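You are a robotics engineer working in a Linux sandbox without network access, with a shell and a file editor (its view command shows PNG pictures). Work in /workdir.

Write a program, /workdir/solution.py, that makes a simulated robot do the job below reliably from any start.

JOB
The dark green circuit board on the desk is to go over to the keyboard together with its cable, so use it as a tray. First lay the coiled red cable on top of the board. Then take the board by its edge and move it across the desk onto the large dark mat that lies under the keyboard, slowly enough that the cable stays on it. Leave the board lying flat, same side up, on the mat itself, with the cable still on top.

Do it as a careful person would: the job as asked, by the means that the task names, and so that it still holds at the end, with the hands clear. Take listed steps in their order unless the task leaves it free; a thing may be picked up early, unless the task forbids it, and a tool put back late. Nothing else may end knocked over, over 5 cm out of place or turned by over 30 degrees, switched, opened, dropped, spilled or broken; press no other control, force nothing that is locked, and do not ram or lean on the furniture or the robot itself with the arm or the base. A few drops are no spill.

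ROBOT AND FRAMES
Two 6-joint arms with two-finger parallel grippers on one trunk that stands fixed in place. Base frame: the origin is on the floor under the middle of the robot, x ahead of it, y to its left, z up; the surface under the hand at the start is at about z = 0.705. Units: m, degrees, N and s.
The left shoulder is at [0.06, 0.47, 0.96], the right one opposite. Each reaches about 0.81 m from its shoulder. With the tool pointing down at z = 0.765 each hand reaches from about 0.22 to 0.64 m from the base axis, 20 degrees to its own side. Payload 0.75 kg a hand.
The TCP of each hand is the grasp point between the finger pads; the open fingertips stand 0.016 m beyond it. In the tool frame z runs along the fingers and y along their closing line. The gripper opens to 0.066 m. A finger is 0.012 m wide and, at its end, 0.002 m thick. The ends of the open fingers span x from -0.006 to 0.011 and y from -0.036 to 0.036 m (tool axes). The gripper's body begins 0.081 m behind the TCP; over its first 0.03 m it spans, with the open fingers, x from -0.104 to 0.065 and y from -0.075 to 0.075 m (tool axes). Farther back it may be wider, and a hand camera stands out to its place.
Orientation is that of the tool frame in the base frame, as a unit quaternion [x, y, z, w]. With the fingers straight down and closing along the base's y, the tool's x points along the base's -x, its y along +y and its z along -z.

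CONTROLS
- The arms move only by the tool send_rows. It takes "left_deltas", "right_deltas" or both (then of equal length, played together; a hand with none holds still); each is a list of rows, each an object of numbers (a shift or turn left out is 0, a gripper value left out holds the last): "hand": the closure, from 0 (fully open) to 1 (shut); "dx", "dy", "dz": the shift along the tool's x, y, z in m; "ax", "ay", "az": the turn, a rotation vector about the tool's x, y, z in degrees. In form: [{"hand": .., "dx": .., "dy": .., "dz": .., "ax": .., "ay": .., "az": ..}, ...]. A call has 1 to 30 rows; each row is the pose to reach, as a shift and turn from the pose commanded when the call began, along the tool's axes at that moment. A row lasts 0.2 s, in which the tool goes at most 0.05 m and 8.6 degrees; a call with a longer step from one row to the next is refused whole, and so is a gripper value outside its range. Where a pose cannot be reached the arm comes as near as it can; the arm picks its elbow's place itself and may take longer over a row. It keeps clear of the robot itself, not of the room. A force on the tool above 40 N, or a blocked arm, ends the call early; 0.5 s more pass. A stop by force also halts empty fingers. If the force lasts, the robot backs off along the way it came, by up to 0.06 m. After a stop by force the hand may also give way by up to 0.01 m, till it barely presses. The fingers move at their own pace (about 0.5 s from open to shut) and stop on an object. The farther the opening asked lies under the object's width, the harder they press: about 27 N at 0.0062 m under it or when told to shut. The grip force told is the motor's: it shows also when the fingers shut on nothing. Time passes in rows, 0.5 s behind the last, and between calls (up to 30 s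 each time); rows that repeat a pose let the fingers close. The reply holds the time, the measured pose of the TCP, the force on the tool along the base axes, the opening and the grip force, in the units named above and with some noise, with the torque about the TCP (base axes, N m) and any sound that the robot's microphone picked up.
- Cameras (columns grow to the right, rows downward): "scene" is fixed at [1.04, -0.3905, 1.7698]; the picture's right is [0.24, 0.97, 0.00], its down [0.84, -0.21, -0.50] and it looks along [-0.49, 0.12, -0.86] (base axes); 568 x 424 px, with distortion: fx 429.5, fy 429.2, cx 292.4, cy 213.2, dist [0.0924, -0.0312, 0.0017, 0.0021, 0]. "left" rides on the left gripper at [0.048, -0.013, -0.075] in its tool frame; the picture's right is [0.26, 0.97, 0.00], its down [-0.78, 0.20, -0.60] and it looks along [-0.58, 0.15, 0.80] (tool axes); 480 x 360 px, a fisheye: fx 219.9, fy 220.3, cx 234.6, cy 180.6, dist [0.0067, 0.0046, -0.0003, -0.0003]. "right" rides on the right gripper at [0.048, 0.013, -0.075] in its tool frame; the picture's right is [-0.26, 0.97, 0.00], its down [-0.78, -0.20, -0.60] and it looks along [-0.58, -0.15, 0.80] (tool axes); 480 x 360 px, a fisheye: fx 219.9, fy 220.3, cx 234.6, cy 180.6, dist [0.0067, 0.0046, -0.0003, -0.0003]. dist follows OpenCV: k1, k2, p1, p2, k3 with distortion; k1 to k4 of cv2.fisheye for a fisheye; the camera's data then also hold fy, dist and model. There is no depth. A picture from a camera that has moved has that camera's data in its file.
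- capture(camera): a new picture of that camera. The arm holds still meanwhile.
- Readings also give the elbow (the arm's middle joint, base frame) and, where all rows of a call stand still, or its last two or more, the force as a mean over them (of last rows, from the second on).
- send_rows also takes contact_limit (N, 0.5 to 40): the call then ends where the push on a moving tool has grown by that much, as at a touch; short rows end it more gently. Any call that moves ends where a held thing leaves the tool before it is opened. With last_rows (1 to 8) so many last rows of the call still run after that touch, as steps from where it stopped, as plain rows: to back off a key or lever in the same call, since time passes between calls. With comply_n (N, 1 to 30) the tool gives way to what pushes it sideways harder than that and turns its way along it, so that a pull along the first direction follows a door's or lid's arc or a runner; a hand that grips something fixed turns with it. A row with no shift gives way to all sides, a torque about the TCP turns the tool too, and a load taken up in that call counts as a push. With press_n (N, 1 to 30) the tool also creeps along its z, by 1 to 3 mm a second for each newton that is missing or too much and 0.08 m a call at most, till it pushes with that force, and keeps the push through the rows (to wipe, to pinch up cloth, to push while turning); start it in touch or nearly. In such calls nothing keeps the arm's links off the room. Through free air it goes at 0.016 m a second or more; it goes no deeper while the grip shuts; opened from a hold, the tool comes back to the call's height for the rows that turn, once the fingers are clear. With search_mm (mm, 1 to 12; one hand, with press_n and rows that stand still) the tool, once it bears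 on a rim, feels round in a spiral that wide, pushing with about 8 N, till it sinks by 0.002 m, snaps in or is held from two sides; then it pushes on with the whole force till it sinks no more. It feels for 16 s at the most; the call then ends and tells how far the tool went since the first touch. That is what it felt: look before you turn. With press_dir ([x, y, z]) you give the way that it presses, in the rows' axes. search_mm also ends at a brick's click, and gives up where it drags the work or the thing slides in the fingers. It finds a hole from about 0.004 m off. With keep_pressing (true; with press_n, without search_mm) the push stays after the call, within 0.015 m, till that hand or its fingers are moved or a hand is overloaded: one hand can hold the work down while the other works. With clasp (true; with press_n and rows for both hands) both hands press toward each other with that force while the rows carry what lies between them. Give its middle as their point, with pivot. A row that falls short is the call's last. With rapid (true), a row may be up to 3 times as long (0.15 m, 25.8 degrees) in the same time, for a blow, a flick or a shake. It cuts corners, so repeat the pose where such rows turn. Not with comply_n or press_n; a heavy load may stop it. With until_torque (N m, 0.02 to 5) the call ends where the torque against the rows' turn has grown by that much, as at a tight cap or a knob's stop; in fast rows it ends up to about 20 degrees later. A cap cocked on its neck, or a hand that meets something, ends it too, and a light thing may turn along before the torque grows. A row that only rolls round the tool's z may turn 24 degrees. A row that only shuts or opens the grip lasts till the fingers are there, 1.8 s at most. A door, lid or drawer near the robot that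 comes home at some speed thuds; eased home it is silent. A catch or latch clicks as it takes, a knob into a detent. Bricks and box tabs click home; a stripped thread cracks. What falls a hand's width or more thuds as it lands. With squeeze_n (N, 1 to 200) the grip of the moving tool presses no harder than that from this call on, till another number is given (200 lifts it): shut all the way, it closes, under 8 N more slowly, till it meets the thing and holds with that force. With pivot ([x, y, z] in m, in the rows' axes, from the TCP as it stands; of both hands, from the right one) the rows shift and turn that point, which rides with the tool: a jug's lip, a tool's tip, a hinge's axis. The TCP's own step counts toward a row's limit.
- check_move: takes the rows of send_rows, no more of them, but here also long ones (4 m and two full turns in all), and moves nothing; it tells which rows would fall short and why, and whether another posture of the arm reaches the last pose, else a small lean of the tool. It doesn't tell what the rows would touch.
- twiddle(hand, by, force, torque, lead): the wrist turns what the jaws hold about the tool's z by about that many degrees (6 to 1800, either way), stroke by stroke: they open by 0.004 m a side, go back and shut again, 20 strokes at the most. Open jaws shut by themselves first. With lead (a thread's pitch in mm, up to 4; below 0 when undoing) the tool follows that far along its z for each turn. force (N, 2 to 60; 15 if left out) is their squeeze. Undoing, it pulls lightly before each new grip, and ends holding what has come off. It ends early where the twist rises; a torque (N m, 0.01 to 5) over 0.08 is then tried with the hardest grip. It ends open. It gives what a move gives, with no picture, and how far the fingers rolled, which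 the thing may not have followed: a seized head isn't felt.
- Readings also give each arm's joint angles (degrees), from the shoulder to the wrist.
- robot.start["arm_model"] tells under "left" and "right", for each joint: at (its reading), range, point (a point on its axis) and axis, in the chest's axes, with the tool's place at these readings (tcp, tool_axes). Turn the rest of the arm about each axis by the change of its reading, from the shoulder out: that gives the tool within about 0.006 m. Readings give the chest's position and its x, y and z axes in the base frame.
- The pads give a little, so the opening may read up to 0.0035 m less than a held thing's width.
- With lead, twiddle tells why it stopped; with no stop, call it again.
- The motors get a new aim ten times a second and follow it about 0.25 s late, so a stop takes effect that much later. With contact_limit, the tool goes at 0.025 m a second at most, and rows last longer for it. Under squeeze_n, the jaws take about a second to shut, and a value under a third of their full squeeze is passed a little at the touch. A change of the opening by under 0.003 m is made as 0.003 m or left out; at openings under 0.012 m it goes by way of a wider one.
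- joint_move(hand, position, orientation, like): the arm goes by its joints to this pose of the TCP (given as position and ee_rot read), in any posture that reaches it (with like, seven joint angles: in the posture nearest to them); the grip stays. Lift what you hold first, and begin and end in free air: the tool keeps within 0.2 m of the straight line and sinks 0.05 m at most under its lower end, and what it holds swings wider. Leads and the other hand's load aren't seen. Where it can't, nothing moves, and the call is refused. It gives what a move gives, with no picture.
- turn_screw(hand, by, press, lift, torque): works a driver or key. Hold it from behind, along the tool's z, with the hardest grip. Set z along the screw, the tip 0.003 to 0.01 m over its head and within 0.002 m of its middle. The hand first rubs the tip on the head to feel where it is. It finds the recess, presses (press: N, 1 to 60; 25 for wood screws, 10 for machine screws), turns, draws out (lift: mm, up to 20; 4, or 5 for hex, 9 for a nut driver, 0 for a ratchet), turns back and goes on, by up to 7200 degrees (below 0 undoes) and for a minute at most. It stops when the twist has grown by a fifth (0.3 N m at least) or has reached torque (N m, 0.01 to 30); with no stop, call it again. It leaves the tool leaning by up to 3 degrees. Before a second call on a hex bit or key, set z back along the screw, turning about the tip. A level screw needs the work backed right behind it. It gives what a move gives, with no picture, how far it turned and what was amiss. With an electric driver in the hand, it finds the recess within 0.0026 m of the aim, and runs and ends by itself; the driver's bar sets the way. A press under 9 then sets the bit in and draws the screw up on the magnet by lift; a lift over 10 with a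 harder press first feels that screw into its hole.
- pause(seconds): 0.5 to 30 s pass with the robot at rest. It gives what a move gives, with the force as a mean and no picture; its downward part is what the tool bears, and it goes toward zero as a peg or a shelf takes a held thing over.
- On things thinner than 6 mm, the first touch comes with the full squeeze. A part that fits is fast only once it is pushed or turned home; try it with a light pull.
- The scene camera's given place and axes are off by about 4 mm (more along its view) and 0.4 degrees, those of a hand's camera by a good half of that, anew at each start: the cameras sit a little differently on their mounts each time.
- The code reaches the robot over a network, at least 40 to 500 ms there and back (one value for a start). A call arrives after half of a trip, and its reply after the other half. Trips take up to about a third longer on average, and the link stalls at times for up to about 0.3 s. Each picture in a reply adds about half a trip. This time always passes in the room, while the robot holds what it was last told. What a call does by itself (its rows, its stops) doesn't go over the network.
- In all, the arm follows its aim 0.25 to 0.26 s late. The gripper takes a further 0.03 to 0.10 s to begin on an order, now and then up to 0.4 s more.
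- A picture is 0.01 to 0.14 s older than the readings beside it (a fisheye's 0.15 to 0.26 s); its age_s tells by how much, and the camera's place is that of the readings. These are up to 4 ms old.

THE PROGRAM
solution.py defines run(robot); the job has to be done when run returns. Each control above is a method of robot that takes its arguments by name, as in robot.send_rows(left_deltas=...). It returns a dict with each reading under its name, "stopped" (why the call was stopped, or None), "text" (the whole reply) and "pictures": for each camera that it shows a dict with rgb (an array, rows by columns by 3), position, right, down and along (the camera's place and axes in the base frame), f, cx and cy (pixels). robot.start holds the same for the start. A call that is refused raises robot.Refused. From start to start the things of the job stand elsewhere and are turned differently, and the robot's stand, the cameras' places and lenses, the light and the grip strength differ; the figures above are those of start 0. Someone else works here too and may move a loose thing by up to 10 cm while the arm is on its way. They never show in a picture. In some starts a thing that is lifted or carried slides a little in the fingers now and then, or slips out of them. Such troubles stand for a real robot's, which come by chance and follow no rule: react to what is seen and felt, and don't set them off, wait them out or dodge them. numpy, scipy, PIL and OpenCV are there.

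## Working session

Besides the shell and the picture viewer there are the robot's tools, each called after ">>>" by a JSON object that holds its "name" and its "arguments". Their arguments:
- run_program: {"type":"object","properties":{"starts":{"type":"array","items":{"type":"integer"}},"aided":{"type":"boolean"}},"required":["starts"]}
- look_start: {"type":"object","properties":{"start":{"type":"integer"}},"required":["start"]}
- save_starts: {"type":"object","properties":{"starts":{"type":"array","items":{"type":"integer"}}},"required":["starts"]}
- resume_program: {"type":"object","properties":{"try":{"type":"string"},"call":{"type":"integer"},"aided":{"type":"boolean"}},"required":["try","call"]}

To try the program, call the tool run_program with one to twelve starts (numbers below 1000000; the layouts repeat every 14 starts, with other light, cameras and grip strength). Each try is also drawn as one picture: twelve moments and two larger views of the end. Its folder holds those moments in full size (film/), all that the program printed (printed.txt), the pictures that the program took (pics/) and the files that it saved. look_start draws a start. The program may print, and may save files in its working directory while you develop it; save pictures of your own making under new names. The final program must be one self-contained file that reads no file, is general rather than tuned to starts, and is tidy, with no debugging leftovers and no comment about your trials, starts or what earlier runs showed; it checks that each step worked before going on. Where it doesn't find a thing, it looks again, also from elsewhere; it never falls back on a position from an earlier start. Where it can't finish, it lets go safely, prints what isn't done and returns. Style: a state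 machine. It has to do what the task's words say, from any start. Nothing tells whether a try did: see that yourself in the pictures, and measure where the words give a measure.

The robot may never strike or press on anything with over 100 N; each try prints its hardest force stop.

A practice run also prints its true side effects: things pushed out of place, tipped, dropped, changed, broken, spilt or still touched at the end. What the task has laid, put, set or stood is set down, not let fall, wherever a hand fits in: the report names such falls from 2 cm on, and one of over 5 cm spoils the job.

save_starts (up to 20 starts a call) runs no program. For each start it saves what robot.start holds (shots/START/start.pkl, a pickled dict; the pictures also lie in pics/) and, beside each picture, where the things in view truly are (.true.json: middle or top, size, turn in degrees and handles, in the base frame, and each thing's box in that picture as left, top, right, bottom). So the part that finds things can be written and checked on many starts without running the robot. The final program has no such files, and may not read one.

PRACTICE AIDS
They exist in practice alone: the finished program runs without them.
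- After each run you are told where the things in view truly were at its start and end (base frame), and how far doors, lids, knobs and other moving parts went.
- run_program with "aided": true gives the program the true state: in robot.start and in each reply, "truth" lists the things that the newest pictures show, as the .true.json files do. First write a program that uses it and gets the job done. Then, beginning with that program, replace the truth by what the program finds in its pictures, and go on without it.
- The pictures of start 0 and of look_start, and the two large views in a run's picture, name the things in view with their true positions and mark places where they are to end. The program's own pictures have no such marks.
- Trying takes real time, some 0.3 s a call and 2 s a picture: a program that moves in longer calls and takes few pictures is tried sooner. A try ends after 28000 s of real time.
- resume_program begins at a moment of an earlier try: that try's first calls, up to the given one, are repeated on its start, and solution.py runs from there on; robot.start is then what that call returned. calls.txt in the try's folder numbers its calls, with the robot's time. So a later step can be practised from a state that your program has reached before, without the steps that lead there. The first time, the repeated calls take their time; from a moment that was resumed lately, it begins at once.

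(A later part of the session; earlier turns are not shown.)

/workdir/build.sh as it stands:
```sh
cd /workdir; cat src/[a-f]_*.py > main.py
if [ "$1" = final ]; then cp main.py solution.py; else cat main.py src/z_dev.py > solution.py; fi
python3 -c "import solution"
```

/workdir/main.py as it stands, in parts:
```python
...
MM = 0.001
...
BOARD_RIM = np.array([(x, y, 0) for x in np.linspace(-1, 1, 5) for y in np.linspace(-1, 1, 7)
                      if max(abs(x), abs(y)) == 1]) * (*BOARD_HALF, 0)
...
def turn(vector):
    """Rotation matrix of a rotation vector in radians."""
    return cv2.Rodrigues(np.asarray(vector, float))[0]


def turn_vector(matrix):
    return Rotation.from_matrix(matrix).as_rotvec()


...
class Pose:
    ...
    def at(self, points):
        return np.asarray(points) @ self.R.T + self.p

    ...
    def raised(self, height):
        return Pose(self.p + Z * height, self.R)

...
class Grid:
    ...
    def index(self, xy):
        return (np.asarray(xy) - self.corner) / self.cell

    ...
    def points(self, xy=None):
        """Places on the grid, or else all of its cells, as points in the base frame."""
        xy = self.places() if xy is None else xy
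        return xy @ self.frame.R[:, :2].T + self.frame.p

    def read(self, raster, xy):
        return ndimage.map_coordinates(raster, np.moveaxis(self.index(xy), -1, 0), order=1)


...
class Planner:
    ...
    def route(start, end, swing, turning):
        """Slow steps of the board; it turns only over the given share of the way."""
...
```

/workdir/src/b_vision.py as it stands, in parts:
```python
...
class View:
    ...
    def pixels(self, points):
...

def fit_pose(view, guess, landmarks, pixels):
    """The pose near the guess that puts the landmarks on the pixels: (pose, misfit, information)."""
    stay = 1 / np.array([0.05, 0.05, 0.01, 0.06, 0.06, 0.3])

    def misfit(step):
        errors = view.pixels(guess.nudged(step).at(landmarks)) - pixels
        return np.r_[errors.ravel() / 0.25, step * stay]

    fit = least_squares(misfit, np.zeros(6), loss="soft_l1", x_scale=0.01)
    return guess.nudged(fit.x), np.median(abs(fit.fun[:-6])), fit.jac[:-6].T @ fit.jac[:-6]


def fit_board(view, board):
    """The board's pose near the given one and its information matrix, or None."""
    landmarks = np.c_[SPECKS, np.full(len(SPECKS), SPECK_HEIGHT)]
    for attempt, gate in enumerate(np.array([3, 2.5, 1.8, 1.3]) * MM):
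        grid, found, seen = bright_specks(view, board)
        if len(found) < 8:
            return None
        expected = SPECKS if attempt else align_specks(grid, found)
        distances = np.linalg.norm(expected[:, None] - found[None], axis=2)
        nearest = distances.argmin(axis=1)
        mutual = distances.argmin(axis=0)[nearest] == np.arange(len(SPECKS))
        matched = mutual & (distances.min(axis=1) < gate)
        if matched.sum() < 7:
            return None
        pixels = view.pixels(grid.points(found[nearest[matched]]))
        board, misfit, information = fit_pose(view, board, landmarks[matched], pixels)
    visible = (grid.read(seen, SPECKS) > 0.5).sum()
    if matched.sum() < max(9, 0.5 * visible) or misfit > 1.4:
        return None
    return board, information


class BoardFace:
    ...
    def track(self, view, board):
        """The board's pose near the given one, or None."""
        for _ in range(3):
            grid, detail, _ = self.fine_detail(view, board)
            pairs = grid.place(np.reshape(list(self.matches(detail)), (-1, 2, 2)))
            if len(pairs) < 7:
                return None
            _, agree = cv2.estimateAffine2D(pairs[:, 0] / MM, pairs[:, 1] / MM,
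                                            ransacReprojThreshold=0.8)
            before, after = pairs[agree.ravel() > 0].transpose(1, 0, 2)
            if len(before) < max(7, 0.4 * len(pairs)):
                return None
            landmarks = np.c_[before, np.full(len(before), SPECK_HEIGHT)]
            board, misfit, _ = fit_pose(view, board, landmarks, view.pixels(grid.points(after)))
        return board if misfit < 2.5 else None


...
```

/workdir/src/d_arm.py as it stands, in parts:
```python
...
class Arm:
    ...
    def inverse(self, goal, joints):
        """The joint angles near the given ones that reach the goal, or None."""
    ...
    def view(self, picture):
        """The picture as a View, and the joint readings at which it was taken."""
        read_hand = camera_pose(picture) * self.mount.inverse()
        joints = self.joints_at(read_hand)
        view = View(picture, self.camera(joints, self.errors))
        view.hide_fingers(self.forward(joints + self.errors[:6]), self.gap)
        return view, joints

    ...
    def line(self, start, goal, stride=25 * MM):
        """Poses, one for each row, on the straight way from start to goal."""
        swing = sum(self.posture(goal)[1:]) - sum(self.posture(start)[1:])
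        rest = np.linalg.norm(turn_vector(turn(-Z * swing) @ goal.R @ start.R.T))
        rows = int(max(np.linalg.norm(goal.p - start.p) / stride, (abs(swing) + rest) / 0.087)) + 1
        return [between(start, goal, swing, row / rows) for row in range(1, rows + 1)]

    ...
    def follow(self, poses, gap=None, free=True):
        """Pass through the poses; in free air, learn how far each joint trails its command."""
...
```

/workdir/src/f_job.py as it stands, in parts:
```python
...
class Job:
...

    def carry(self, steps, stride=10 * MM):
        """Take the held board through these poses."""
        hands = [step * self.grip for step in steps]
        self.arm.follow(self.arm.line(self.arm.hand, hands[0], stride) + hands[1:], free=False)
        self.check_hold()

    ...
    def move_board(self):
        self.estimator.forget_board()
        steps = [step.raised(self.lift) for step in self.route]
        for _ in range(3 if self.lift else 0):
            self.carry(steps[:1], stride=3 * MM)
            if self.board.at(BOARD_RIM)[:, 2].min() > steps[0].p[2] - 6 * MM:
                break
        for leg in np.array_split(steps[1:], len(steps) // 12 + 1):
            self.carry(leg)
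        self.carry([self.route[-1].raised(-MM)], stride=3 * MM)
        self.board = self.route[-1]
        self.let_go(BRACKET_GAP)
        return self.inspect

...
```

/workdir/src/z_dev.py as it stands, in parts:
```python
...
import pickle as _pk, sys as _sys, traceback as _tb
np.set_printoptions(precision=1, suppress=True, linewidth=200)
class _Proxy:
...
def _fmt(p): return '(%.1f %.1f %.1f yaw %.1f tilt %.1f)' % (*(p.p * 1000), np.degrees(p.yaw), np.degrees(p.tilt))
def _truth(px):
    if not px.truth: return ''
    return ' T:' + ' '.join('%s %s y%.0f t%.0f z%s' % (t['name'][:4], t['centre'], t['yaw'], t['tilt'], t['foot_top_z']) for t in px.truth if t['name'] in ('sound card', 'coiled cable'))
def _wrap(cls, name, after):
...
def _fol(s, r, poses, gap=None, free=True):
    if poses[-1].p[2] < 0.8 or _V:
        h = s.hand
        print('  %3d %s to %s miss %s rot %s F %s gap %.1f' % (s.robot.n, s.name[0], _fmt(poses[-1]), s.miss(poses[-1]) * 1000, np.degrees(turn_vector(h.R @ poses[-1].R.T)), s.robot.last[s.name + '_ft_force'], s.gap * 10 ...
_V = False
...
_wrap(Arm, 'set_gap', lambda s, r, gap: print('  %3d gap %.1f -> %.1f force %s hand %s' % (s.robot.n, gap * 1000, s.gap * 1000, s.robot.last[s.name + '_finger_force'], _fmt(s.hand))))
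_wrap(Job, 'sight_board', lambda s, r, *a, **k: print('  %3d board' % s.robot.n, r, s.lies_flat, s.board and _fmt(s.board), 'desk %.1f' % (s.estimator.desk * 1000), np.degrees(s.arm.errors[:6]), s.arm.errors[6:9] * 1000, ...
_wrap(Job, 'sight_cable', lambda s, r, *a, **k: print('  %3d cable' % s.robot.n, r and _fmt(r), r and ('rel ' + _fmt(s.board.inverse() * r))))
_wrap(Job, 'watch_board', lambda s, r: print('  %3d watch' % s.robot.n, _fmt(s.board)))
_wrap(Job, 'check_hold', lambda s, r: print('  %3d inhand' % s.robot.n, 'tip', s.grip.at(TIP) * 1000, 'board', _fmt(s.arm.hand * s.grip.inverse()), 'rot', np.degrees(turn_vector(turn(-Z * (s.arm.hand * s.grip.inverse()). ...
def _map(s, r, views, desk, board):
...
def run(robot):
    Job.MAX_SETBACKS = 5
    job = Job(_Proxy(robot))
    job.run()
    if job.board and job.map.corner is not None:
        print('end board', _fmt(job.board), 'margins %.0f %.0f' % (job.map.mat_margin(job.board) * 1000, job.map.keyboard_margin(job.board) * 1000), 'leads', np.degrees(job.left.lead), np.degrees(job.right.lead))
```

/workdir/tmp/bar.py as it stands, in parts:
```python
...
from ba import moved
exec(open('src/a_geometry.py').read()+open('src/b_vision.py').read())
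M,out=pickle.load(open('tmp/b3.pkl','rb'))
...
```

View /workdir/runs/005_start0/film.png

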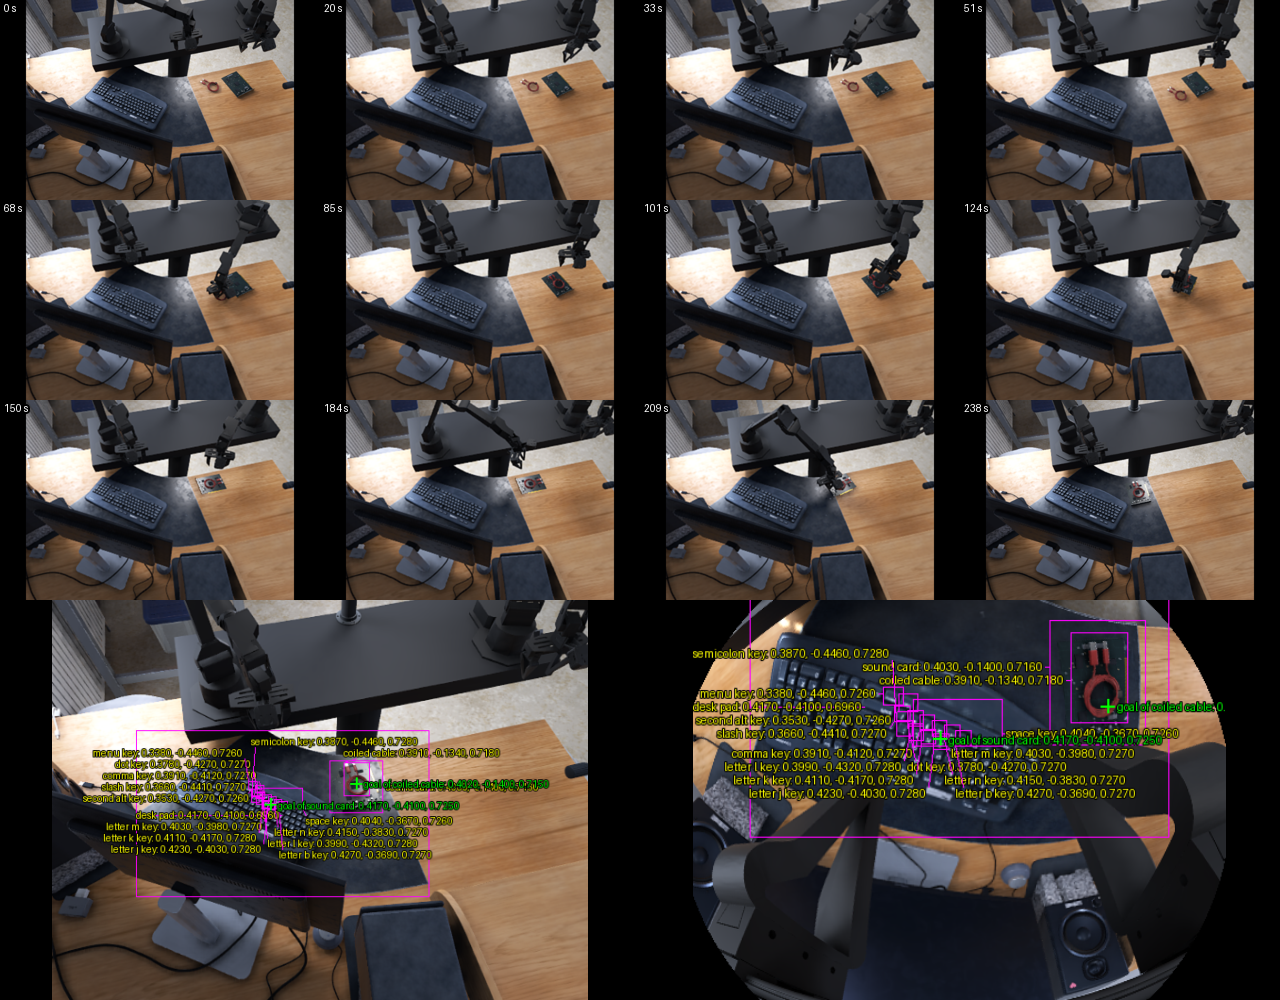

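```bash
cd /workdir; sed -n '/== take_board/,$p' runs/005_start0/printed.txt | cut -c1-250 | head -70
```

```text
== take_board call 45 t 85
  map True [298. -46.]
  way left grip (5.7 82.2 19.6 yaw -0.0 tilt 10.0) to (378.0 75.0 707.1 yaw -180.0 tilt 0.0) rows 36 lift 0.013000000000000001 reach 0.518 0.553 margins -208 214 room 60
   53 l to (504.2 255.2 785.7 yaw -76.3 tilt 10.0) miss [-0.3 -2.2  1.4] rot [-1.   0.2 -0.1] F [1.7, -0.9, 5.0] gap 66.0
   54 board True True (423.1 241.2 706.2 yaw -76.0 tilt 0.0) desk 706.2 [ 0.   0.3 -0.6  0.3  2.6  4.2] [-2.4  0.2 -0.1]  T:coil [0.418, 0.242, 0.717] y-165 t4 z[0.706, 0.727] soun [0.429, 0.242, 0.714] y-76 t0 z[0.705, 0.723]
   55 l to (504.3 255.6 747.8 yaw -76.0 tilt 10.0) miss [ 0.9 -0.3  2.2] rot [-0.3 -0.4 -0.1] F [-9.6, 5.0, 5.6] gap 13.9
   56 watch (423.3 240.8 706.2 yaw -75.8 tilt 0.0)
   57 l to (504.4 255.4 725.8 yaw -75.8 tilt 10.0) miss [-0.4 -0.  -1.8] rot [-0.   0.1  0.3] F [-14.3, 8.1, 5.7] gap 13.9
   58 watch (423.3 240.8 706.2 yaw -75.9 tilt 0.0)
   59 gap 0.0 -> 0.4 force 26.5 hand (505.9 254.3 724.2 yaw -75.6 tilt 9.9)
   60 inhand tip [-0.2 81.3  4.2] board (425.4 241.0 706.7 yaw -76.0 tilt 2.1) rot [-1.2  1.7  0. ]  T:coil [0.419, 0.242, 0.716] y-165 t4 z[0.706, 0.726] soun [0.431, 0.242, 0.714] y-76 t0 z[0.705, 0.723]
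== move_board call 60 t 112
   61 l to (503.1 254.6 738.5 yaw -75.8 tilt 8.3) miss [-4.2  0.8 -7. ] rot [0.3 1.  0.2] F [17.5, -9.1, -11.3] gap 0.4
   62 inhand tip [-0.2 81.6  3.6] board (418.6 241.5 712.9 yaw -75.9 tilt 0.5) rot [-0.2 -0.5  0. ]  T:coil [0.412, 0.242, 0.721] y-165 t5 z[0.71, 0.731] soun [0.424, 0.243, 0.719] y-76 t2 z[0.706, 0.731]
   63 l to (503.6 254.4 737.9 yaw -76.0 tilt 9.2) miss [ 1.3 -0.5  1.5] rot [-0.2 -0.3  0. ] F [-0.4, -0.1, -10.1] gap 0.6
   64 inhand tip [-0.5 81.3  3.6] board (424.8 240.4 719.0 yaw -76.1 tilt 1.2) rot [ 1.2  0.2 -0. ]  T:coil [0.418, 0.241, 0.728] y-165 t5 z[0.717, 0.739] soun [0.43, 0.242, 0.726] y-76 t2 z[0.713, 0.739]
   65 l to (489.5 175.8 738.2 yaw -96.2 tilt 8.7) miss [-1.1  1.1 -2.3] rot [0.3 0.3 0. ] F [-13.8, 12.2, 2.5] gap 0.6
   66 inhand tip [-0.2 81.4  3.9] board (408.0 192.0 718.4 yaw -96.3 tilt 1.3) rot [-1.2  0.5  0. ]  T:coil [0.402, 0.198, 0.727] y175 t4 z[0.717, 0.737] soun [0.414, 0.194, 0.725] y-96 t1 z[0.714, 0.735]
   67 l to (456.9 99.6 738.7 yaw -131.9 tilt 8.5) miss [ 1.2  1.4 -2.2] rot [0.4 0.2 0.1] F [-9.4, 11.0, 4.5] gap 0.6
   68 inhand tip [-0.2 80.7  0.8] board (401.9 159.1 718.0 yaw -131.7 tilt 3.9) rot [ 1.8 -3.5 -0. ]  T:coil [0.401, 0.172, 0.726] y139 t5 z[0.716, 0.736] soun [0.408, 0.162, 0.724] y-132 t2 z[0.711, 0.736]
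   69 l to (402.1 46.3 735.3 yaw -168.3 tilt 12.2) miss [-0.9  4.  -8.1] rot [1.  0.2 0.2] F [6.2, -10.1, -10.6] gap 0.6
   70 inhand tip [-0.3 80.9  1.6] board (391.5 131.4 711.9 yaw -168.3 tilt 1.6) rot [-0.9  1.4  0. ]  T:coil [0.398, 0.146, 0.722] y103 t3 z[0.712, 0.732] soun [0.398, 0.134, 0.719] y-168 t3 z[0.706, 0.733]
   71 l to (371.4 -6.4 736.6 yaw -179.9 tilt 10.8) miss [ 0.5  2.1 -4.2] rot [0.6 0.2 0.6] F [-8.0, 14.8, 3.5] gap 0.6
   72 inhand tip [ 0.2 80.9  1.7] board (378.4 77.0 716.3 yaw -179.5 tilt 0.8) rot [-0.4 -0.7  0. ]  T:coil [0.388, 0.092, 0.727] y92 t4 z[0.716, 0.737] soun [0.385, 0.08, 0.724] y-179 t1 z[0.712, 0.735]
   73 l to (370.7 -6.5 722.7 yaw -179.8 tilt 11.3) miss [2.5 3.2 1.4] rot [ 0.5 -0.1  0.4] F [-7.6, 16.2, 12.1] gap 0.6
   74 inhand tip [-0.1 81.3  1.1] board (380.0 78.6 708.3 yaw -179.9 tilt 1.3) rot [-0.2 -1.3  0. ]  T:coil [0.39, 0.093, 0.719] y92 t4 z[0.707, 0.73] soun [0.387, 0.081, 0.716] y-180 t1 z[0.705, 0.727]
   75 gap 14.0 -> 13.9 force 0.8 hand (373.3 -4.5 722.6 yaw -179.7 tilt 11.9)
   76 l to (373.3 -4.5 752.6 yaw -179.7 tilt 11.9) miss [-1.3  4.1 -7.4] rot [1.  0.2 0.1] F [8.1, -12.6, -9.4] gap 13.7
== inspect call 76 t 138
   80 board True True (380.6 81.4 706.2 yaw -180.0 tilt 0.0) desk 706.2 [-0.   0.3 -0.6  0.3  2.6  4.2] [-2.3  0.2 -0.1]  T:coil [0.39, 0.094, 0.717] y92 t4 z[0.706, 0.727] soun [0.387, 0.083, 0.714] y-180 t0 z[0.705, 0.723]
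   80 cable (384.1 73.7 710.2 yaw 92.3 tilt 0.0) rel (-3.4 7.7 4.0 yaw -87.8 tilt 0.0)
== take_board call 80 t 150
  map True [296. -46.]
  way right grip (-2.2 82.2 21.0 yaw 180.0 tilt 10.0) to (406.0 -136.0 708.2 yaw -90.0 tilt 0.0) rows 37 lift 0.013000000000000001 reach 0.552 0.525 margins 26 26 room 69
   89 board True True (387.2 86.9 706.1 yaw -179.0 tilt 0.0) desk 706.1 [ 0.  -0.3 -0.2  1.3 -1.2  3.2] [ 0.2 -0.1 -0.1]  T:coil [0.39, 0.094, 0.717] y92 t4 z[0.706, 0.727] soun [0.387, 0.083, 0.714] y-180 t0 z[0.705, 0.723]
   92 board True True (386.5 86.3 706.1 yaw -179.0 tilt 0.0) desk 706.1 [-0.1 -0.4 -0.2  1.9 -0.9  2.9] [-1.  -0.5 -0.1]  T:coil [0.39, 0.094, 0.717] y92 t4 z[0.706, 0.727] soun [0.387, 0.083, 0.714] y-180 t0 z[0.705, 0.723]
   94 board True True (386.5 86.5 705.9 yaw -179.2 tilt 0.0) desk 705.9 [-0.1 -0.4  0.1  1.9 -1.3  3. ] [-0.8 -0.7 -0.3]  T:coil [0.39, 0.094, 0.717] y92 t4 z[0.706, 0.727] soun [0.387, 0.083, 0.714] y-180 t0 z[0.705, 0.723]
   95 r to (389.9 4.4 786.9 yaw 0.8 tilt 10.0) miss [0.  1.  4.6] rot [ 0.2 -0.3 -0.1] F [3.8, 6.2, 5.4] gap 66.0
   96 board True True (387.4 87.4 705.6 yaw -179.1 tilt 0.0) desk 705.6 [-0.1 -0.2 -0.2  1.9 -1.3  2.9] [-0.6 -0.8 -0.4]  T:coil [0.39, 0.094, 0.717] y92 t4 z[0.706, 0.727] soun [0.387, 0.083, 0.714] y-180 t0 z[0.705, 0.723]
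   97 r to (391.0 5.3 748.6 yaw 0.9 tilt 10.0) miss [-1.5 -0.3 -2.2] rot [-0.1  0.1  0.1] F [-7.5, -10.3, 4.2] gap 14.4
   98 watch (387.3 88.0 705.6 yaw -179.0 tilt 0.0)
   99 r to (391.0 5.9 726.6 yaw 1.0 tilt 10.0) miss [-0.7 -0.5 -0.7] rot [-0.2  0.1  0.1] F [-10.9, -17.7, 7.4] gap 14.3
  100 watch (387.7 88.8 705.6 yaw -178.8 tilt 0.0)
  101 gap 0.0 -> 0.4 force 26.5 hand (391.3 6.9 726.2 yaw 1.2 tilt 10.1)
  102 inhand tip [ 0.1 82.3  4. ] board (388.2 89.1 706.0 yaw -178.5 tilt 0.4) rot [-0.1  0.4  0. ]  T:coil [0.393, 0.096, 0.717] y92 t3 z[0.706, 0.727] soun [0.388, 0.084, 0.714] y-179 t0 z[0.705, 0.723]
== move_board call 102 t 198
  103 r to (381.7 -0.8 739.6 yaw -0.2 tilt 9.7) miss [-0.6 -2.6 -6.8] rot [-0.7  0.3  0.2] F [15.8, 24.8, -11.2] gap 0.4
  104 inhand tip [-0.  82.3  3.6] board (379.9 78.6 709.9 yaw 180.0 tilt 2.1) rot [ 2.  -0.3 -0. ]  T:coil [0.386, 0.086, 0.72] y90 t3 z[0.711, 0.729] soun [0.38, 0.074, 0.718] y179 t2 z[0.706, 0.731]
  105 r to (381.9 -1.2 739.2 yaw -0.1 tilt 9.8) miss [-1.1 -2.3 -6.3] rot [-1.   0.4  0.1] F [12.6, 19.4, -10.5] gap 0.6
  106 inhand tip [ 0.2 82.1  3.7] board (379.7 78.9 711.2 yaw -179.9 tilt 1.3) rot [ 1.1 -0.6 -0. ]  T:coil [0.385, 0.086, 0.722] y90 t4 z[0.712, 0.732] soun [0.38, 0.074, 0.72] y179 t1 z[0.708, 0.731]
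  107 r to (381.6 -1.0 739.3 yaw 0.0 tilt 10.0) miss [-0.7 -2.2 -6.4] rot [-0.9  0.5 -0.1] F [14.5, 24.8, -10.9] gap 0.6
  108 inhand tip [ 0.4 82.2  3.9] board (380.1 79.2 711.4 yaw 180.0 tilt 0.9) rot [ 0.8 -0.4 -0. ]  T:coil [0.386, 0.086, 0.722] y90 t3 z[0.712, 0.732] soun [0.38, 0.074, 0.72] y179 t1 z[0.709, 0.731]
  109 r to (409.3 -60.9 740.0 yaw 14.4 tilt 9.9) miss [-2.8 -1.3 -4.1] rot [-0.6  0.5 -0. ] F [13.3, 18.2, -10.8] gap 0.6
  110 inhand tip [ 0.5 82.3  3.8] board (385.2 17.6 715.3 yaw -165.6 tilt 0.3) rot [ 0.3 -0.1 -0. ]  T:coil [0.387, 0.026, 0.726] y105 t4 z[0.715, 0.737] soun [0.384, 0.013, 0.724] y-166 t1 z[0.713, 0.734]
  111 r to (453.7 -80.2 740.4 yaw 46.8 tilt 9.4) miss [-0.9  0.7 -2.4] rot [-0.1  0.   0.1] F [-17.0, -15.0, 3.6] gap 0.6
  112 inhand tip [ 0.8 83.   4.5] board (391.4 -23.2 717.0 yaw -132.9 tilt 0.5) rot [ 0.  -0.5  0. ]  T:coil [0.385, -0.016, 0.728] y137 t4 z[0.717, 0.739] soun [0.39, -0.028, 0.725] y-134 t1 z[0.715, 0.735]
  113 r to (479.9 -82.4 741.5 yaw 79.0 tilt 9.7) miss [-1.   0.8 -2.8] rot [ 0.2  0.2 -0.1] F [-15.4, -11.1, 2.9] gap 0.6
  114 inhand tip [ 0.5 82.8  4.2] board (397.3 -65.5 718.9 yaw -101.6 tilt 2.7) rot [-0.6  2.6  0. ]  T:coil [0.385, -0.064, 0.729] y169 t3 z[0.718, 0.74] soun [0.396, -0.071, 0.727] y-102 t0 z[0.717, 0.736]
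  115 r to (489.0 -134.5 741.8 yaw 90.5 tilt 7.3) miss [-3.3  1.3 -4.9] rot [-0.3  0.8 -0.1] F [20.0, 14.8, -9.8] gap 0.6
  116 inhand tip [ 0.8 82.9  3.7] board (402.7 -135.2 715.8 yaw -89.6 tilt 2.1) rot [ 0.7 -1.9 -0. ]  T:coil [0.388, -0.134, 0.728] y-180 t6 z[0.715, 0.74] soun [0.401, -0.14, 0.725] y-90 t3 z[0.713, 0.738]
  117 r to (489.6 -135.3 727.3 yaw 89.9 tilt 9.2) miss [-0.8  2.9  1. ] rot [0.4 0.1 0.4] F [-11.5, -7.6, 7.3] gap 0.6
  118 inhand tip [ 0.5 83.4  3.5] board (404.8 -134.8 707.4 yaw -89.1 tilt 1.3) rot [ 0.6 -1.1 -0. ]  T:coil [0.391, -0.134, 0.721] y-179 t4 z[0.709, 0.733] soun [0.403, -0.139, 0.718] y-90 t1 z[0.707, 0.729]
  119 gap 14.0 -> 13.7 force 0.1 hand (488.8 -133.1 727.4 yaw 90.0 tilt 9.6)
  120 r to (488.8 -133.1 757.4 yaw 90.0 tilt 9.6) miss [-0.1  1.2 -2.2] rot [0.5 0.2 0.2] F [12.0, 8.3, -8.2] gap 13.7
== inspect call 120 t 226
  123 board True True (405.3 -135.2 707.2 yaw -89.5 tilt 0.2) desk 705.8 [-0.1 -0.3 -0.1  1.9 -1.3  2.9] [-0.7 -0.8 -0.2]  T:coil [0.391, -0.134, 0.718] y-179 t3 z[0.708, 0.729] soun [0.403, -0.14, 0.716] y-90 t0 z[0.707, 0.725]
  123 cable (412.1 -129.2 711.2 yaw -177.6 tilt 0.0) rel (-5.9 6.8 4.0 yaw -88.1 tilt 0.2)
== finish call 123 t 234
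Done: the board lies on the mat with the cable on top.
end board (405.3 -135.2 707.2 yaw -89.5 tilt 0.2) margins 25 28 leads [[ 0.1 -1.4  0.1 -0.4 -0.6  0.2]
```

```bash
cd /workdir; python3 - <<'E'
p='src/b_vision.py';s=open(p).read()
s=s.replace('''def fit_pose(view, guess, landmarks, pixels):
    """The pose near the guess that puts the landmarks on the pixels: (pose, misfit, information)."""
    stay = 1 / np.array([0.05, 0.05, 0.01, 0.06, 0.06, 0.3])
''','''def fit_pose(view, guess, landmarks, pixels, tilt_spread):
    """(pose, misfit, information) near the guess that puts the landmarks on the pixels."""
    stay = 1 / np.array([0.05, 0.05, 0.01, tilt_spread, tilt_spread, 0.3])
''')
s=s.replace("fit_pose(view, board, landmarks[matched], pixels)","fit_pose(view, board, landmarks[matched], pixels, 0.06)")
s=s.replace("""            board, misfit, _ = fit_pose(view, board, landmarks, view.pixels(grid.points(after)))
        return board if misfit < 2.5 else None""","""            pixels = view.pixels(grid.points(after))
            board, misfit, _ = fit_pose(view, board, landmarks, pixels, 1e-5)
        return board if misfit < 4 else None""")
s=s.replace('''"""The board's pose near the given one, or None."""
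        for _ in range(3):''','''"""The board's pose near the given one and of the same tilt, or None."""
        for _ in range(3):''')
open(p,'w').write(s)
p='src/f_job.py';s=open(p).read()
s=s.replace('''    def carry(self, steps, stride=10 * MM):
        """Take the held board through these poses."""
        hands = [step * self.grip for step in steps]
        self.arm.follow(self.arm.line(self.arm.hand, hands[0], stride) + hands[1:], free=False)
''','''    def carry(self, steps, height, stride=10 * MM):
        """Take the held board through these poses, that high above them."""
        hands = [(step * self.grip).raised(height) for step in steps]
        self.arm.follow(self.arm.line(self.arm.hand, hands[0], stride) + hands[1:], free=height > 0)
''')
old=s[s.index("        steps = [step.raised(self.lift) for step in self.route]"):s.index("        self.board = self.route[-1]\n        self.let_go")]
s=s.replace(old,'''        for _ in range(3 if self.lift else 0):
            self.carry(self.route[:1], self.lift, stride=3 * MM)
            if self.board.at(BOARD_RIM)[:, 2].min() > self.route[0].p[2] + self.lift / 2:
                break
        for leg in np.array_split(self.route[1:], len(self.route) // 12 + 1):
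            self.carry(leg, self.lift)
        self.carry(self.route[-1:], -MM, stride=3 * MM)
''')
open(p,'w').write(s)
p='src/z_dev.py';s=open(p).read()
s=s.replace("np.set_printoptions(","""import builtins as _bi
_L = []
def print(*a):
    t = ' '.join(map(str, a))
    with open('log.txt', 'a') as f: f.write(t + '\\n')
    if not t.startswith((' ', '=')): _bi.print(t[:200])
np.set_printoptions(""")
s=s.replace(", 'leads', np.degrees(job.left.lead), np.degrees(job.right.lead))",")\n        print('  leads', np.degrees(job.left.lead), np.degrees(job.right.lead))")
s=s.replace("""' T:' + ' '.join('%s %s y%.0f t%.0f z%s' % (t['name'][:4], t['centre'], t['yaw'], t['tilt'], t['foot_top_z'])""","""' T:' + ' '.join('%s %.0f,%.0f,%.0f y%.0f t%.0f' % (t['name'][:1], *(1000 * np.array(t['centre'])), t['yaw'], t['tilt'])""")
s=s.replace("""'board', _fmt(s.arm.hand * s.grip.inverse()), 'rot', np.degrees(turn_vector(turn(-Z * (s.arm.hand * s.grip.inverse()).yaw) @ (s.arm.hand * s.grip.inverse()).R)), _truth""","""'board', _fmt(s.board), _truth""")
s=s.replace("s.robot.last[s.name + '_ft_force'], s.gap","np.round(s.robot.last[s.name + '_ft_force']).astype(int), s.gap")
s+='''_fit = fit_pose
def fit_pose(view, guess, landmarks, pixels, tilt_spread):
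    r = _fit(view, guess, landmarks, pixels, tilt_spread); _L[:] = [len(landmarks), round(r[1], 1)]; return r
'''
s=s.replace("print('  %3d watch' % s.robot.n, _fmt(s.board))","print('  %3d watch' % s.robot.n, _L, _fmt(s.board))").replace("print('  %3d inhand' % s.robot.n,","print('  %3d inhand' % s.robot.n, _L,").replace("print('  %3d board' % s.robot.n, r,","print('  %3d board' % s.robot.n, _L, r,")
open(p,'w').write(s)
E
sh build.sh
```

```text
(no output)
```

>>> {"name": "run_program", "arguments": {"starts": [5,6,11,3], "aided": true}}

```text
start 5: the program ran to its end; ended at 177 s after 87 calls; force stops 0; side effects: none; picture: runs/006_start5/film.png
truly, at the start (base frame, m): coiled cable middle [0.436, 0.021, 0.712], turned 92.0 degrees; sound card middle [0.595, 0.172, 0.714], turned -80.0 degrees; desk pad middle [0.417, -0.46, 0.696], turned -90.0 degrees; control key middle [0.486, -0.319, 0.726], slid to -0.0 (shut 0.0, open 0.004); function key middle [0.469, -0.339, 0.726], slid to -0.0 (shut 0.0, open 0.004); shift key middle [0.496, -0.337, 0.727], slid to -0.0 (shut 0.0, open 0.004); alt key middle [0.454, -0.358, 0.726], slid to -0.0 (shut 0.0, open 0.004); letter z key middle [0.476, -0.361, 0.727], slid to -0.0 (shut 0.0, open 0.004); caps lock key middle [0.514, -0.346, 0.728], slid to -0.0 (shut 0.0, open 0.004); letter x key middle [0.464, -0.375, 0.727], slid to -0.0 (shut 0.0, open 0.004); tab key middle [0.53, -0.356, 0.729], slid to -0.0 (shut 0.0, open 0.004); letter c key middle [0.452, -0.39, 0.727], slid to -0.0 (shut 0.0, open 0.004); letter d key middle [0.472, -0.395, 0.728], slid to -0.0 (shut 0.0, open 0.004); letter v key middle [0.44, -0.404, 0.727], slid to -0.0 (shut 0.0, open 0.004); tick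 key middle [0.547, -0.365, 0.73], slid to -0.0 (shut 0.0, open 0.004); letter f key middle [0.46, -0.409, 0.728], slid to -0.0 (shut 0.0, open 0.004)
truly, at the end (base frame, m): coiled cable middle [0.587, 0.173, 0.717], turned -171.0 degrees; sound card middle [0.595, 0.172, 0.714], turned -80.0 degrees; desk pad middle [0.417, -0.46, 0.696], turned -90.0 degrees; space key middle [0.404, -0.417, 0.726], slid to -0.0 (shut 0.0, open 0.004); letter n key middle [0.415, -0.433, 0.727], slid to -0.0 (shut 0.0, open 0.004); letter b key middle [0.427, -0.419, 0.727], slid to -0.0 (shut 0.0, open 0.004); letter m key middle [0.403, -0.448, 0.727], slid to -0.0 (shut 0.0, open 0.004); letter v key middle [0.44, -0.404, 0.727], slid to -0.0 (shut 0.0, open 0.004); comma key middle [0.391, -0.462, 0.727], slid to -0.0 (shut 0.0, open 0.004); letter c key middle [0.452, -0.39, 0.727], slid to -0.0 (shut 0.0, open 0.004); second alt key middle [0.353, -0.477, 0.726], slid to -0.0 (shut 0.0, open 0.004); alt key middle [0.454, -0.358, 0.726], slid to -0.0 (shut 0.0, open 0.004); dot key middle [0.378, -0.477, 0.727], slid to -0.0 (shut 0.0, open 0.004); letter h key middle [0.436, -0.438, 0.728], slid to -0.0 (shut 0.0, open 0.004); letter j key middle [0.423, -0.453, 0.728], slid to -0.0 (shut 0.0, open 0.004); letter g key middle [0.448, -0.424, 0.728], slid to -0.0 (shut 0.0, open 0.004)
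truly, parts that move: control key slides from 0 (shut) to 4 (open) mm: -0 at the start, -0 to -0 on the way, -0 at the end; function key slides from 0 (shut) to 4 (open) mm: -0 at the start, -0 to -0 on the way, -0 at the end; shift key slides from 0 (shut) to 4 (open) mm: -0 at the start, -0 to -0 on the way, -0 at the end; alt key slides from 0 (shut) to 4 (open) mm: -0 at the start, -0 to -0 on the way, -0 at the end; letter z key slides from 0 (shut) to 4 (open) mm: -0 at the start, -0 to -0 on the way, -0 at the end; caps lock key slides from 0 (shut) to 4 (open) mm: -0 at the start, -0 to -0 on the way, -0 at the end; letter x key slides from 0 (shut) to 4 (open) mm: -0 at the start, -0 to -0 on the way, -0 at the end; tab key slides from 0 (shut) to 4 (open) mm: -0 at the start, -0 to -0 on the way, -0 at the end
take_board: row 11 steps farther than a row can; nothing moved
take_board: row 11 steps farther than a row can; nothing moved
take_board: row 11 steps farther than a row can; nothing moved
take_board: row 11 steps farther than a row can; nothing moved
take_board: row 11 steps farther than a row can; nothing moved
Not done: the board was not seen lying flat on the mat.
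end board (598.2 182.2 704.7 yaw -79.4 tilt 0.0) margins -338 371

start 6: the program ran to its end; ended at 219 s after 107 calls; force stops 0; side effects: none; picture: runs/006_start6/film.png
truly, at the start (base frame, m): coiled cable middle [0.434, 0.062, 0.712], turned -54.0 degrees; sound card middle [0.61, 0.217, 0.714], turned 5.0 degrees; desk pad middle [0.417, -0.41, 0.696], turned -90.0 degrees; control key middle [0.486, -0.269, 0.726], slid to -0.0 (shut 0.0, open 0.004); function key middle [0.469, -0.289, 0.726], slid to -0.0 (shut 0.0, open 0.004); alt key middle [0.454, -0.308, 0.726], slid to -0.0 (shut 0.0, open 0.004); shift key middle [0.496, -0.287, 0.727], slid to -0.0 (shut 0.0, open 0.004); letter z key middle [0.476, -0.311, 0.727], slid to -0.0 (shut 0.0, open 0.004); letter x key middle [0.464, -0.325, 0.727], slid to -0.0 (shut 0.0, open 0.004); caps lock key middle [0.514, -0.296, 0.728], slid to -0.0 (shut 0.0, open 0.004); letter c key middle [0.452, -0.34, 0.727], slid to -0.0 (shut 0.0, open 0.004); letter a key middle [0.497, -0.316, 0.728], slid to -0.0 (shut 0.0, open 0.004); letter s key middle [0.485, -0.33, 0.728], slid to -0.0 (shut 0.0, open 0.004); letter v key middle [0.44, -0.354, 0.727], slid to -0.0 (shut 0.0, open 0.004); letter d key middle [0.472, -0.345, 0.728], slid to -0.0 (shut 0.0, open 0.004); space key middle [0.404, -0.367, 0.726], slid to -0.0 (shut 0.0, open 0.004)
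truly, at the end (base frame, m): coiled cable middle [0.598, -0.173, 0.717], turned -22.0 degrees; sound card middle [0.584, -0.165, 0.716], turned 60.0 degrees; desk pad middle [0.417, -0.41, 0.696], turned -90.0 degrees; space key middle [0.404, -0.367, 0.726], slid to -0.0 (shut 0.0, open 0.004); second alt key middle [0.353, -0.427, 0.726], slid to -0.0 (shut 0.0, open 0.004); comma key middle [0.391, -0.412, 0.727], slid to -0.0 (shut 0.0, open 0.004); letter m key middle [0.403, -0.398, 0.727], slid to -0.0 (shut 0.0, open 0.004); dot key middle [0.378, -0.427, 0.727], slid to -0.0 (shut 0.0, open 0.004); letter n key middle [0.415, -0.383, 0.727], slid to -0.0 (shut 0.0, open 0.004); slash key middle [0.366, -0.441, 0.727], slid to -0.0 (shut 0.0, open 0.004); menu key middle [0.338, -0.446, 0.726], slid to -0.0 (shut 0.0, open 0.004); letter k key middle [0.411, -0.417, 0.728], slid to -0.0 (shut 0.0, open 0.004); letter b key middle [0.427, -0.369, 0.727], slid to -0.0 (shut 0.0, open 0.004); letter l key middle [0.399, -0.432, 0.728], slid to -0.0 (shut 0.0, open 0.004); letter j key middle [0.423, -0.403, 0.728], slid to -0.0 (shut 0.0, open 0.004); semicolon key middle [0.387, -0.446, 0.728], slid to -0.0 (shut 0.0, open 0.004)
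truly, parts that move: control key slides from 0 (shut) to 4 (open) mm: -0 at the start, -0 to -0 on the way, -0 at the end; function key slides from 0 (shut) to 4 (open) mm: -0 at the start, -0 to -0 on the way, -0 at the end; alt key slides from 0 (shut) to 4 (open) mm: -0 at the start, -0 to -0 on the way, -0 at the end; shift key slides from 0 (shut) to 4 (open) mm: -0 at the start, -0 to -0 on the way, -0 at the end; letter z key slides from 0 (shut) to 4 (open) mm: -0 at the start, -0 to -0 on the way, -0 at the end; letter x key slides from 0 (shut) to 4 (open) mm: -0 at the start, -0 to -0 on the way, -0 at the end; caps lock key slides from 0 (shut) to 4 (open) mm: -0 at the start, -0 to -0 on the way, -0 at the end; letter c key slides from 0 (shut) to 4 (open) mm: -0 at the start, -0 to -0 on the way, -0 at the end
Done: the board lies on the mat with the cable on top.
end board (585.9 -163.2 708.6 yaw 60.1 tilt 0.2) margins 26 33

start 11: the program ran to its end; ended at 264 s after 120 calls; force stops 0; side effects: none; picture: runs/006_start11/film.png
truly, at the start (base frame, m): coiled cable middle [0.525, 0.135, 0.712], turned -12.0 degrees; sound card middle [0.468, 0.312, 0.714], turned 11.0 degrees; desk pad middle [0.517, -0.36, 0.696], turned -90.0 degrees; function key middle [0.57, -0.239, 0.726], slid to -0.0 (shut 0.0, open 0.004); alt key middle [0.554, -0.258, 0.726], slid to -0.0 (shut 0.0, open 0.004); control key middle [0.586, -0.219, 0.726], slid to -0.0 (shut 0.0, open 0.004); letter z key middle [0.576, -0.261, 0.727], slid to -0.0 (shut 0.0, open 0.004); shift key middle [0.596, -0.237, 0.727], slid to -0.0 (shut 0.0, open 0.004); letter x key middle [0.564, -0.275, 0.727], slid to -0.0 (shut 0.0, open 0.004); space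 key middle [0.504, -0.317, 0.726], slid to -0.0 (shut 0.0, open 0.004); letter c key middle [0.552, -0.29, 0.727], slid to -0.0 (shut 0.0, open 0.004); letter v key middle [0.54, -0.304, 0.727], slid to -0.0 (shut 0.0, open 0.004); letter b key middle [0.527, -0.319, 0.727], slid to -0.0 (shut 0.0, open 0.004); letter a key middle [0.597, -0.266, 0.728], slid to -0.0 (shut 0.0, open 0.004); letter s key middle [0.585, -0.28, 0.728], slid to -0.0 (shut 0.0, open 0.004); caps lock key middle [0.614, -0.246, 0.728], slid to -0.0 (shut 0.0, open 0.004)
truly, at the end (base frame, m): coiled cable middle [0.58, -0.094, 0.717], turned 4.0 degrees; sound card middle [0.557, -0.094, 0.716], turned 91.0 degrees; desk pad middle [0.517, -0.36, 0.696], turned -90.0 degrees; second control key middle [0.421, -0.416, 0.726], slid to -0.0 (shut 0.0, open 0.004); back arrow key middle [0.402, -0.438, 0.726], slid to -0.0 (shut 0.0, open 0.004); down arrow key middle [0.39, -0.453, 0.726], slid to -0.0 (shut 0.0, open 0.004); menu key middle [0.438, -0.396, 0.726], slid to -0.0 (shut 0.0, open 0.004); forward arrow key middle [0.378, -0.467, 0.726], slid to -0.0 (shut 0.0, open 0.004); second alt key middle [0.453, -0.377, 0.726], slid to -0.0 (shut 0.0, open 0.004); second shift key middle [0.443, -0.419, 0.727], slid to -0.0 (shut 0.0, open 0.004); up arrow key middle [0.404, -0.465, 0.727], slid to -0.0 (shut 0.0, open 0.004); slash key middle [0.466, -0.391, 0.727], slid to -0.0 (shut 0.0, open 0.004); keypad zero key middle [0.356, -0.493, 0.726], slid to -0.0 (shut 0.0, open 0.004); enter key middle [0.455, -0.435, 0.728], slid to -0.0 (shut 0.0, open 0.004); keypad one key middle [0.376, -0.498, 0.727], slid to -0.0 (shut 0.0, open 0.004); dot key middle [0.478, -0.377, 0.727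], slid to -0.0 (shut 0.0, open 0.004)
truly, parts that move: function key slides from 0 (shut) to 4 (open) mm: -0 at the start, -0 to -0 on the way, -0 at the end; alt key slides from 0 (shut) to 4 (open) mm: -0 at the start, -0 to -0 on the way, -0 at the end; control key slides from 0 (shut) to 4 (open) mm: -0 at the start, -0 to -0 on the way, -0 at the end; letter z key slides from 0 (shut) to 4 (open) mm: -0 at the start, -0 to -0 on the way, -0 at the end; shift key slides from 0 (shut) to 4 (open) mm: -0 at the start, -0 to -0 on the way, -0 at the end; letter x key slides from 0 (shut) to 4 (open) mm: -0 at the start, -0 to -0 on the way, -0 at the end; space key slides from 0 (shut) to 4 (open) mm: -0 at the start, -0 to -0 on the way, -0 at the end; letter c key slides from 0 (shut) to 4 (open) mm: -0 at the start, -0 to -0 on the way, -0 at the end
take_cable: the cable is no longer where it was
lay_cable: the board is not under the cable
Done: the board lies on the mat with the cable on top.
end board (566.6 -96.7 707.5 yaw 90.5 tilt 0.1) margins 28 24

start 3: the program ran to its end; ended at 213 s after 113 calls; force stops 0; side effects: none; picture: runs/006_start3/film.png
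truly, at the start (base frame, m): coiled cable middle [0.381, 0.166, 0.712], turned 11.0 degrees; sound card middle [0.478, 0.342, 0.714], turned 77.0 degrees; desk pad middle [0.367, -0.31, 0.696], turned -90.0 degrees; control key middle [0.436, -0.169, 0.726], slid to -0.0 (shut 0.0, open 0.004); function key middle [0.42, -0.189, 0.726], slid to -0.0 (shut 0.0, open 0.004); alt key middle [0.404, -0.208, 0.726], slid to -0.0 (shut 0.0, open 0.004); shift key middle [0.446, -0.187, 0.727], slid to -0.0 (shut 0.0, open 0.004); letter z key middle [0.426, -0.211, 0.727], slid to -0.0 (shut 0.0, open 0.004); caps lock key middle [0.464, -0.196, 0.728], slid to -0.0 (shut 0.0, open 0.004); letter x key middle [0.414, -0.225, 0.727], slid to -0.0 (shut 0.0, open 0.004); letter a key middle [0.447, -0.216, 0.728], slid to -0.0 (shut 0.0, open 0.004); letter c key middle [0.402, -0.24, 0.727], slid to -0.0 (shut 0.0, open 0.004); letter s key middle [0.435, -0.23, 0.728], slid to -0.0 (shut 0.0, open 0.004); tab key middle [0.48, -0.206, 0.729], slid to -0.0 (shut 0.0, open 0.004); letter d key middle [0.423, -0.245, 0.728], slid to -0.0 (shut 0.0, open 0.004); letter v key middle [0.39, -0.254, 0.727], slid to -0.0 (shut 0.0, open 0.004)
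truly, at the end (base frame, m): coiled cable middle [0.422, -0.036, 0.719], turned 6.0 degrees; sound card middle [0.411, -0.03, 0.716], turned 88.0 degrees; desk pad middle [0.367, -0.31, 0.696], turned -90.0 degrees; open bracket key middle [0.342, -0.369, 0.729], slid to -0.0 (shut 0.0, open 0.004); letter p key middle [0.354, -0.355, 0.729], slid to -0.0 (shut 0.0, open 0.004); minus key middle [0.363, -0.374, 0.73], slid to -0.0 (shut 0.0, open 0.004); quote key middle [0.325, -0.361, 0.728], slid to -0.0 (shut 0.0, open 0.004); semicolon key middle [0.337, -0.346, 0.728], slid to -0.0 (shut 0.0, open 0.004); equals key middle [0.35, -0.389, 0.73], slid to -0.0 (shut 0.0, open 0.004); close bracket key middle [0.33, -0.384, 0.729], slid to -0.0 (shut 0.0, open 0.004); zero key middle [0.375, -0.36, 0.73], slid to -0.0 (shut 0.0, open 0.004); letter o key middle [0.367, -0.34, 0.729], slid to -0.0 (shut 0.0, open 0.004); letter l key middle [0.349, -0.332, 0.728], slid to -0.0 (shut 0.0, open 0.004); slash key middle [0.316, -0.341, 0.727], slid to -0.0 (shut 0.0, open 0.004); function nine key middle [0.379, -0.389, 0.731], slid to -0.0 (shut 0.0, open 0.004); function ten key middle [0.367, -0.403, 0.731], slid to -0.0 (shut 0.0, open 0.004)
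truly, parts that move: control key slides from 0 (shut) to 4 (open) mm: -0 at the start, -0 to -0 on the way, -0 at the end; function key slides from 0 (shut) to 4 (open) mm: -0 at the start, -0 to -0 on the way, -0 at the end; alt key slides from 0 (shut) to 4 (open) mm: -0 at the start, -0 to -0 on the way, -0 at the end; shift key slides from 0 (shut) to 4 (open) mm: -0 at the start, -0 to -0 on the way, -0 at the end; letter z key slides from 0 (shut) to 4 (open) mm: -0 at the start, -0 to -0 on the way, -0 at the end; caps lock key slides from 0 (shut) to 4 (open) mm: -0 at the start, -0 to -0 on the way, -0 at the end; letter x key slides from 0 (shut) to 4 (open) mm: -0 at the start, -0 to -0 on the way, -0 at the end; letter a key slides from 0 (shut) to 4 (open) mm: -0 at the start, -0 to -0 on the way, -0 at the end
lay_cable: the board is not under the cable
move_board: the board is slipping from the fingers
move_board: the board is slipping from the fingers
Done: the board lies on the mat with the cable on top.
end board (412.4 -19.3 707.9 yaw 88.9 tilt 0.2) margins 20 30
```

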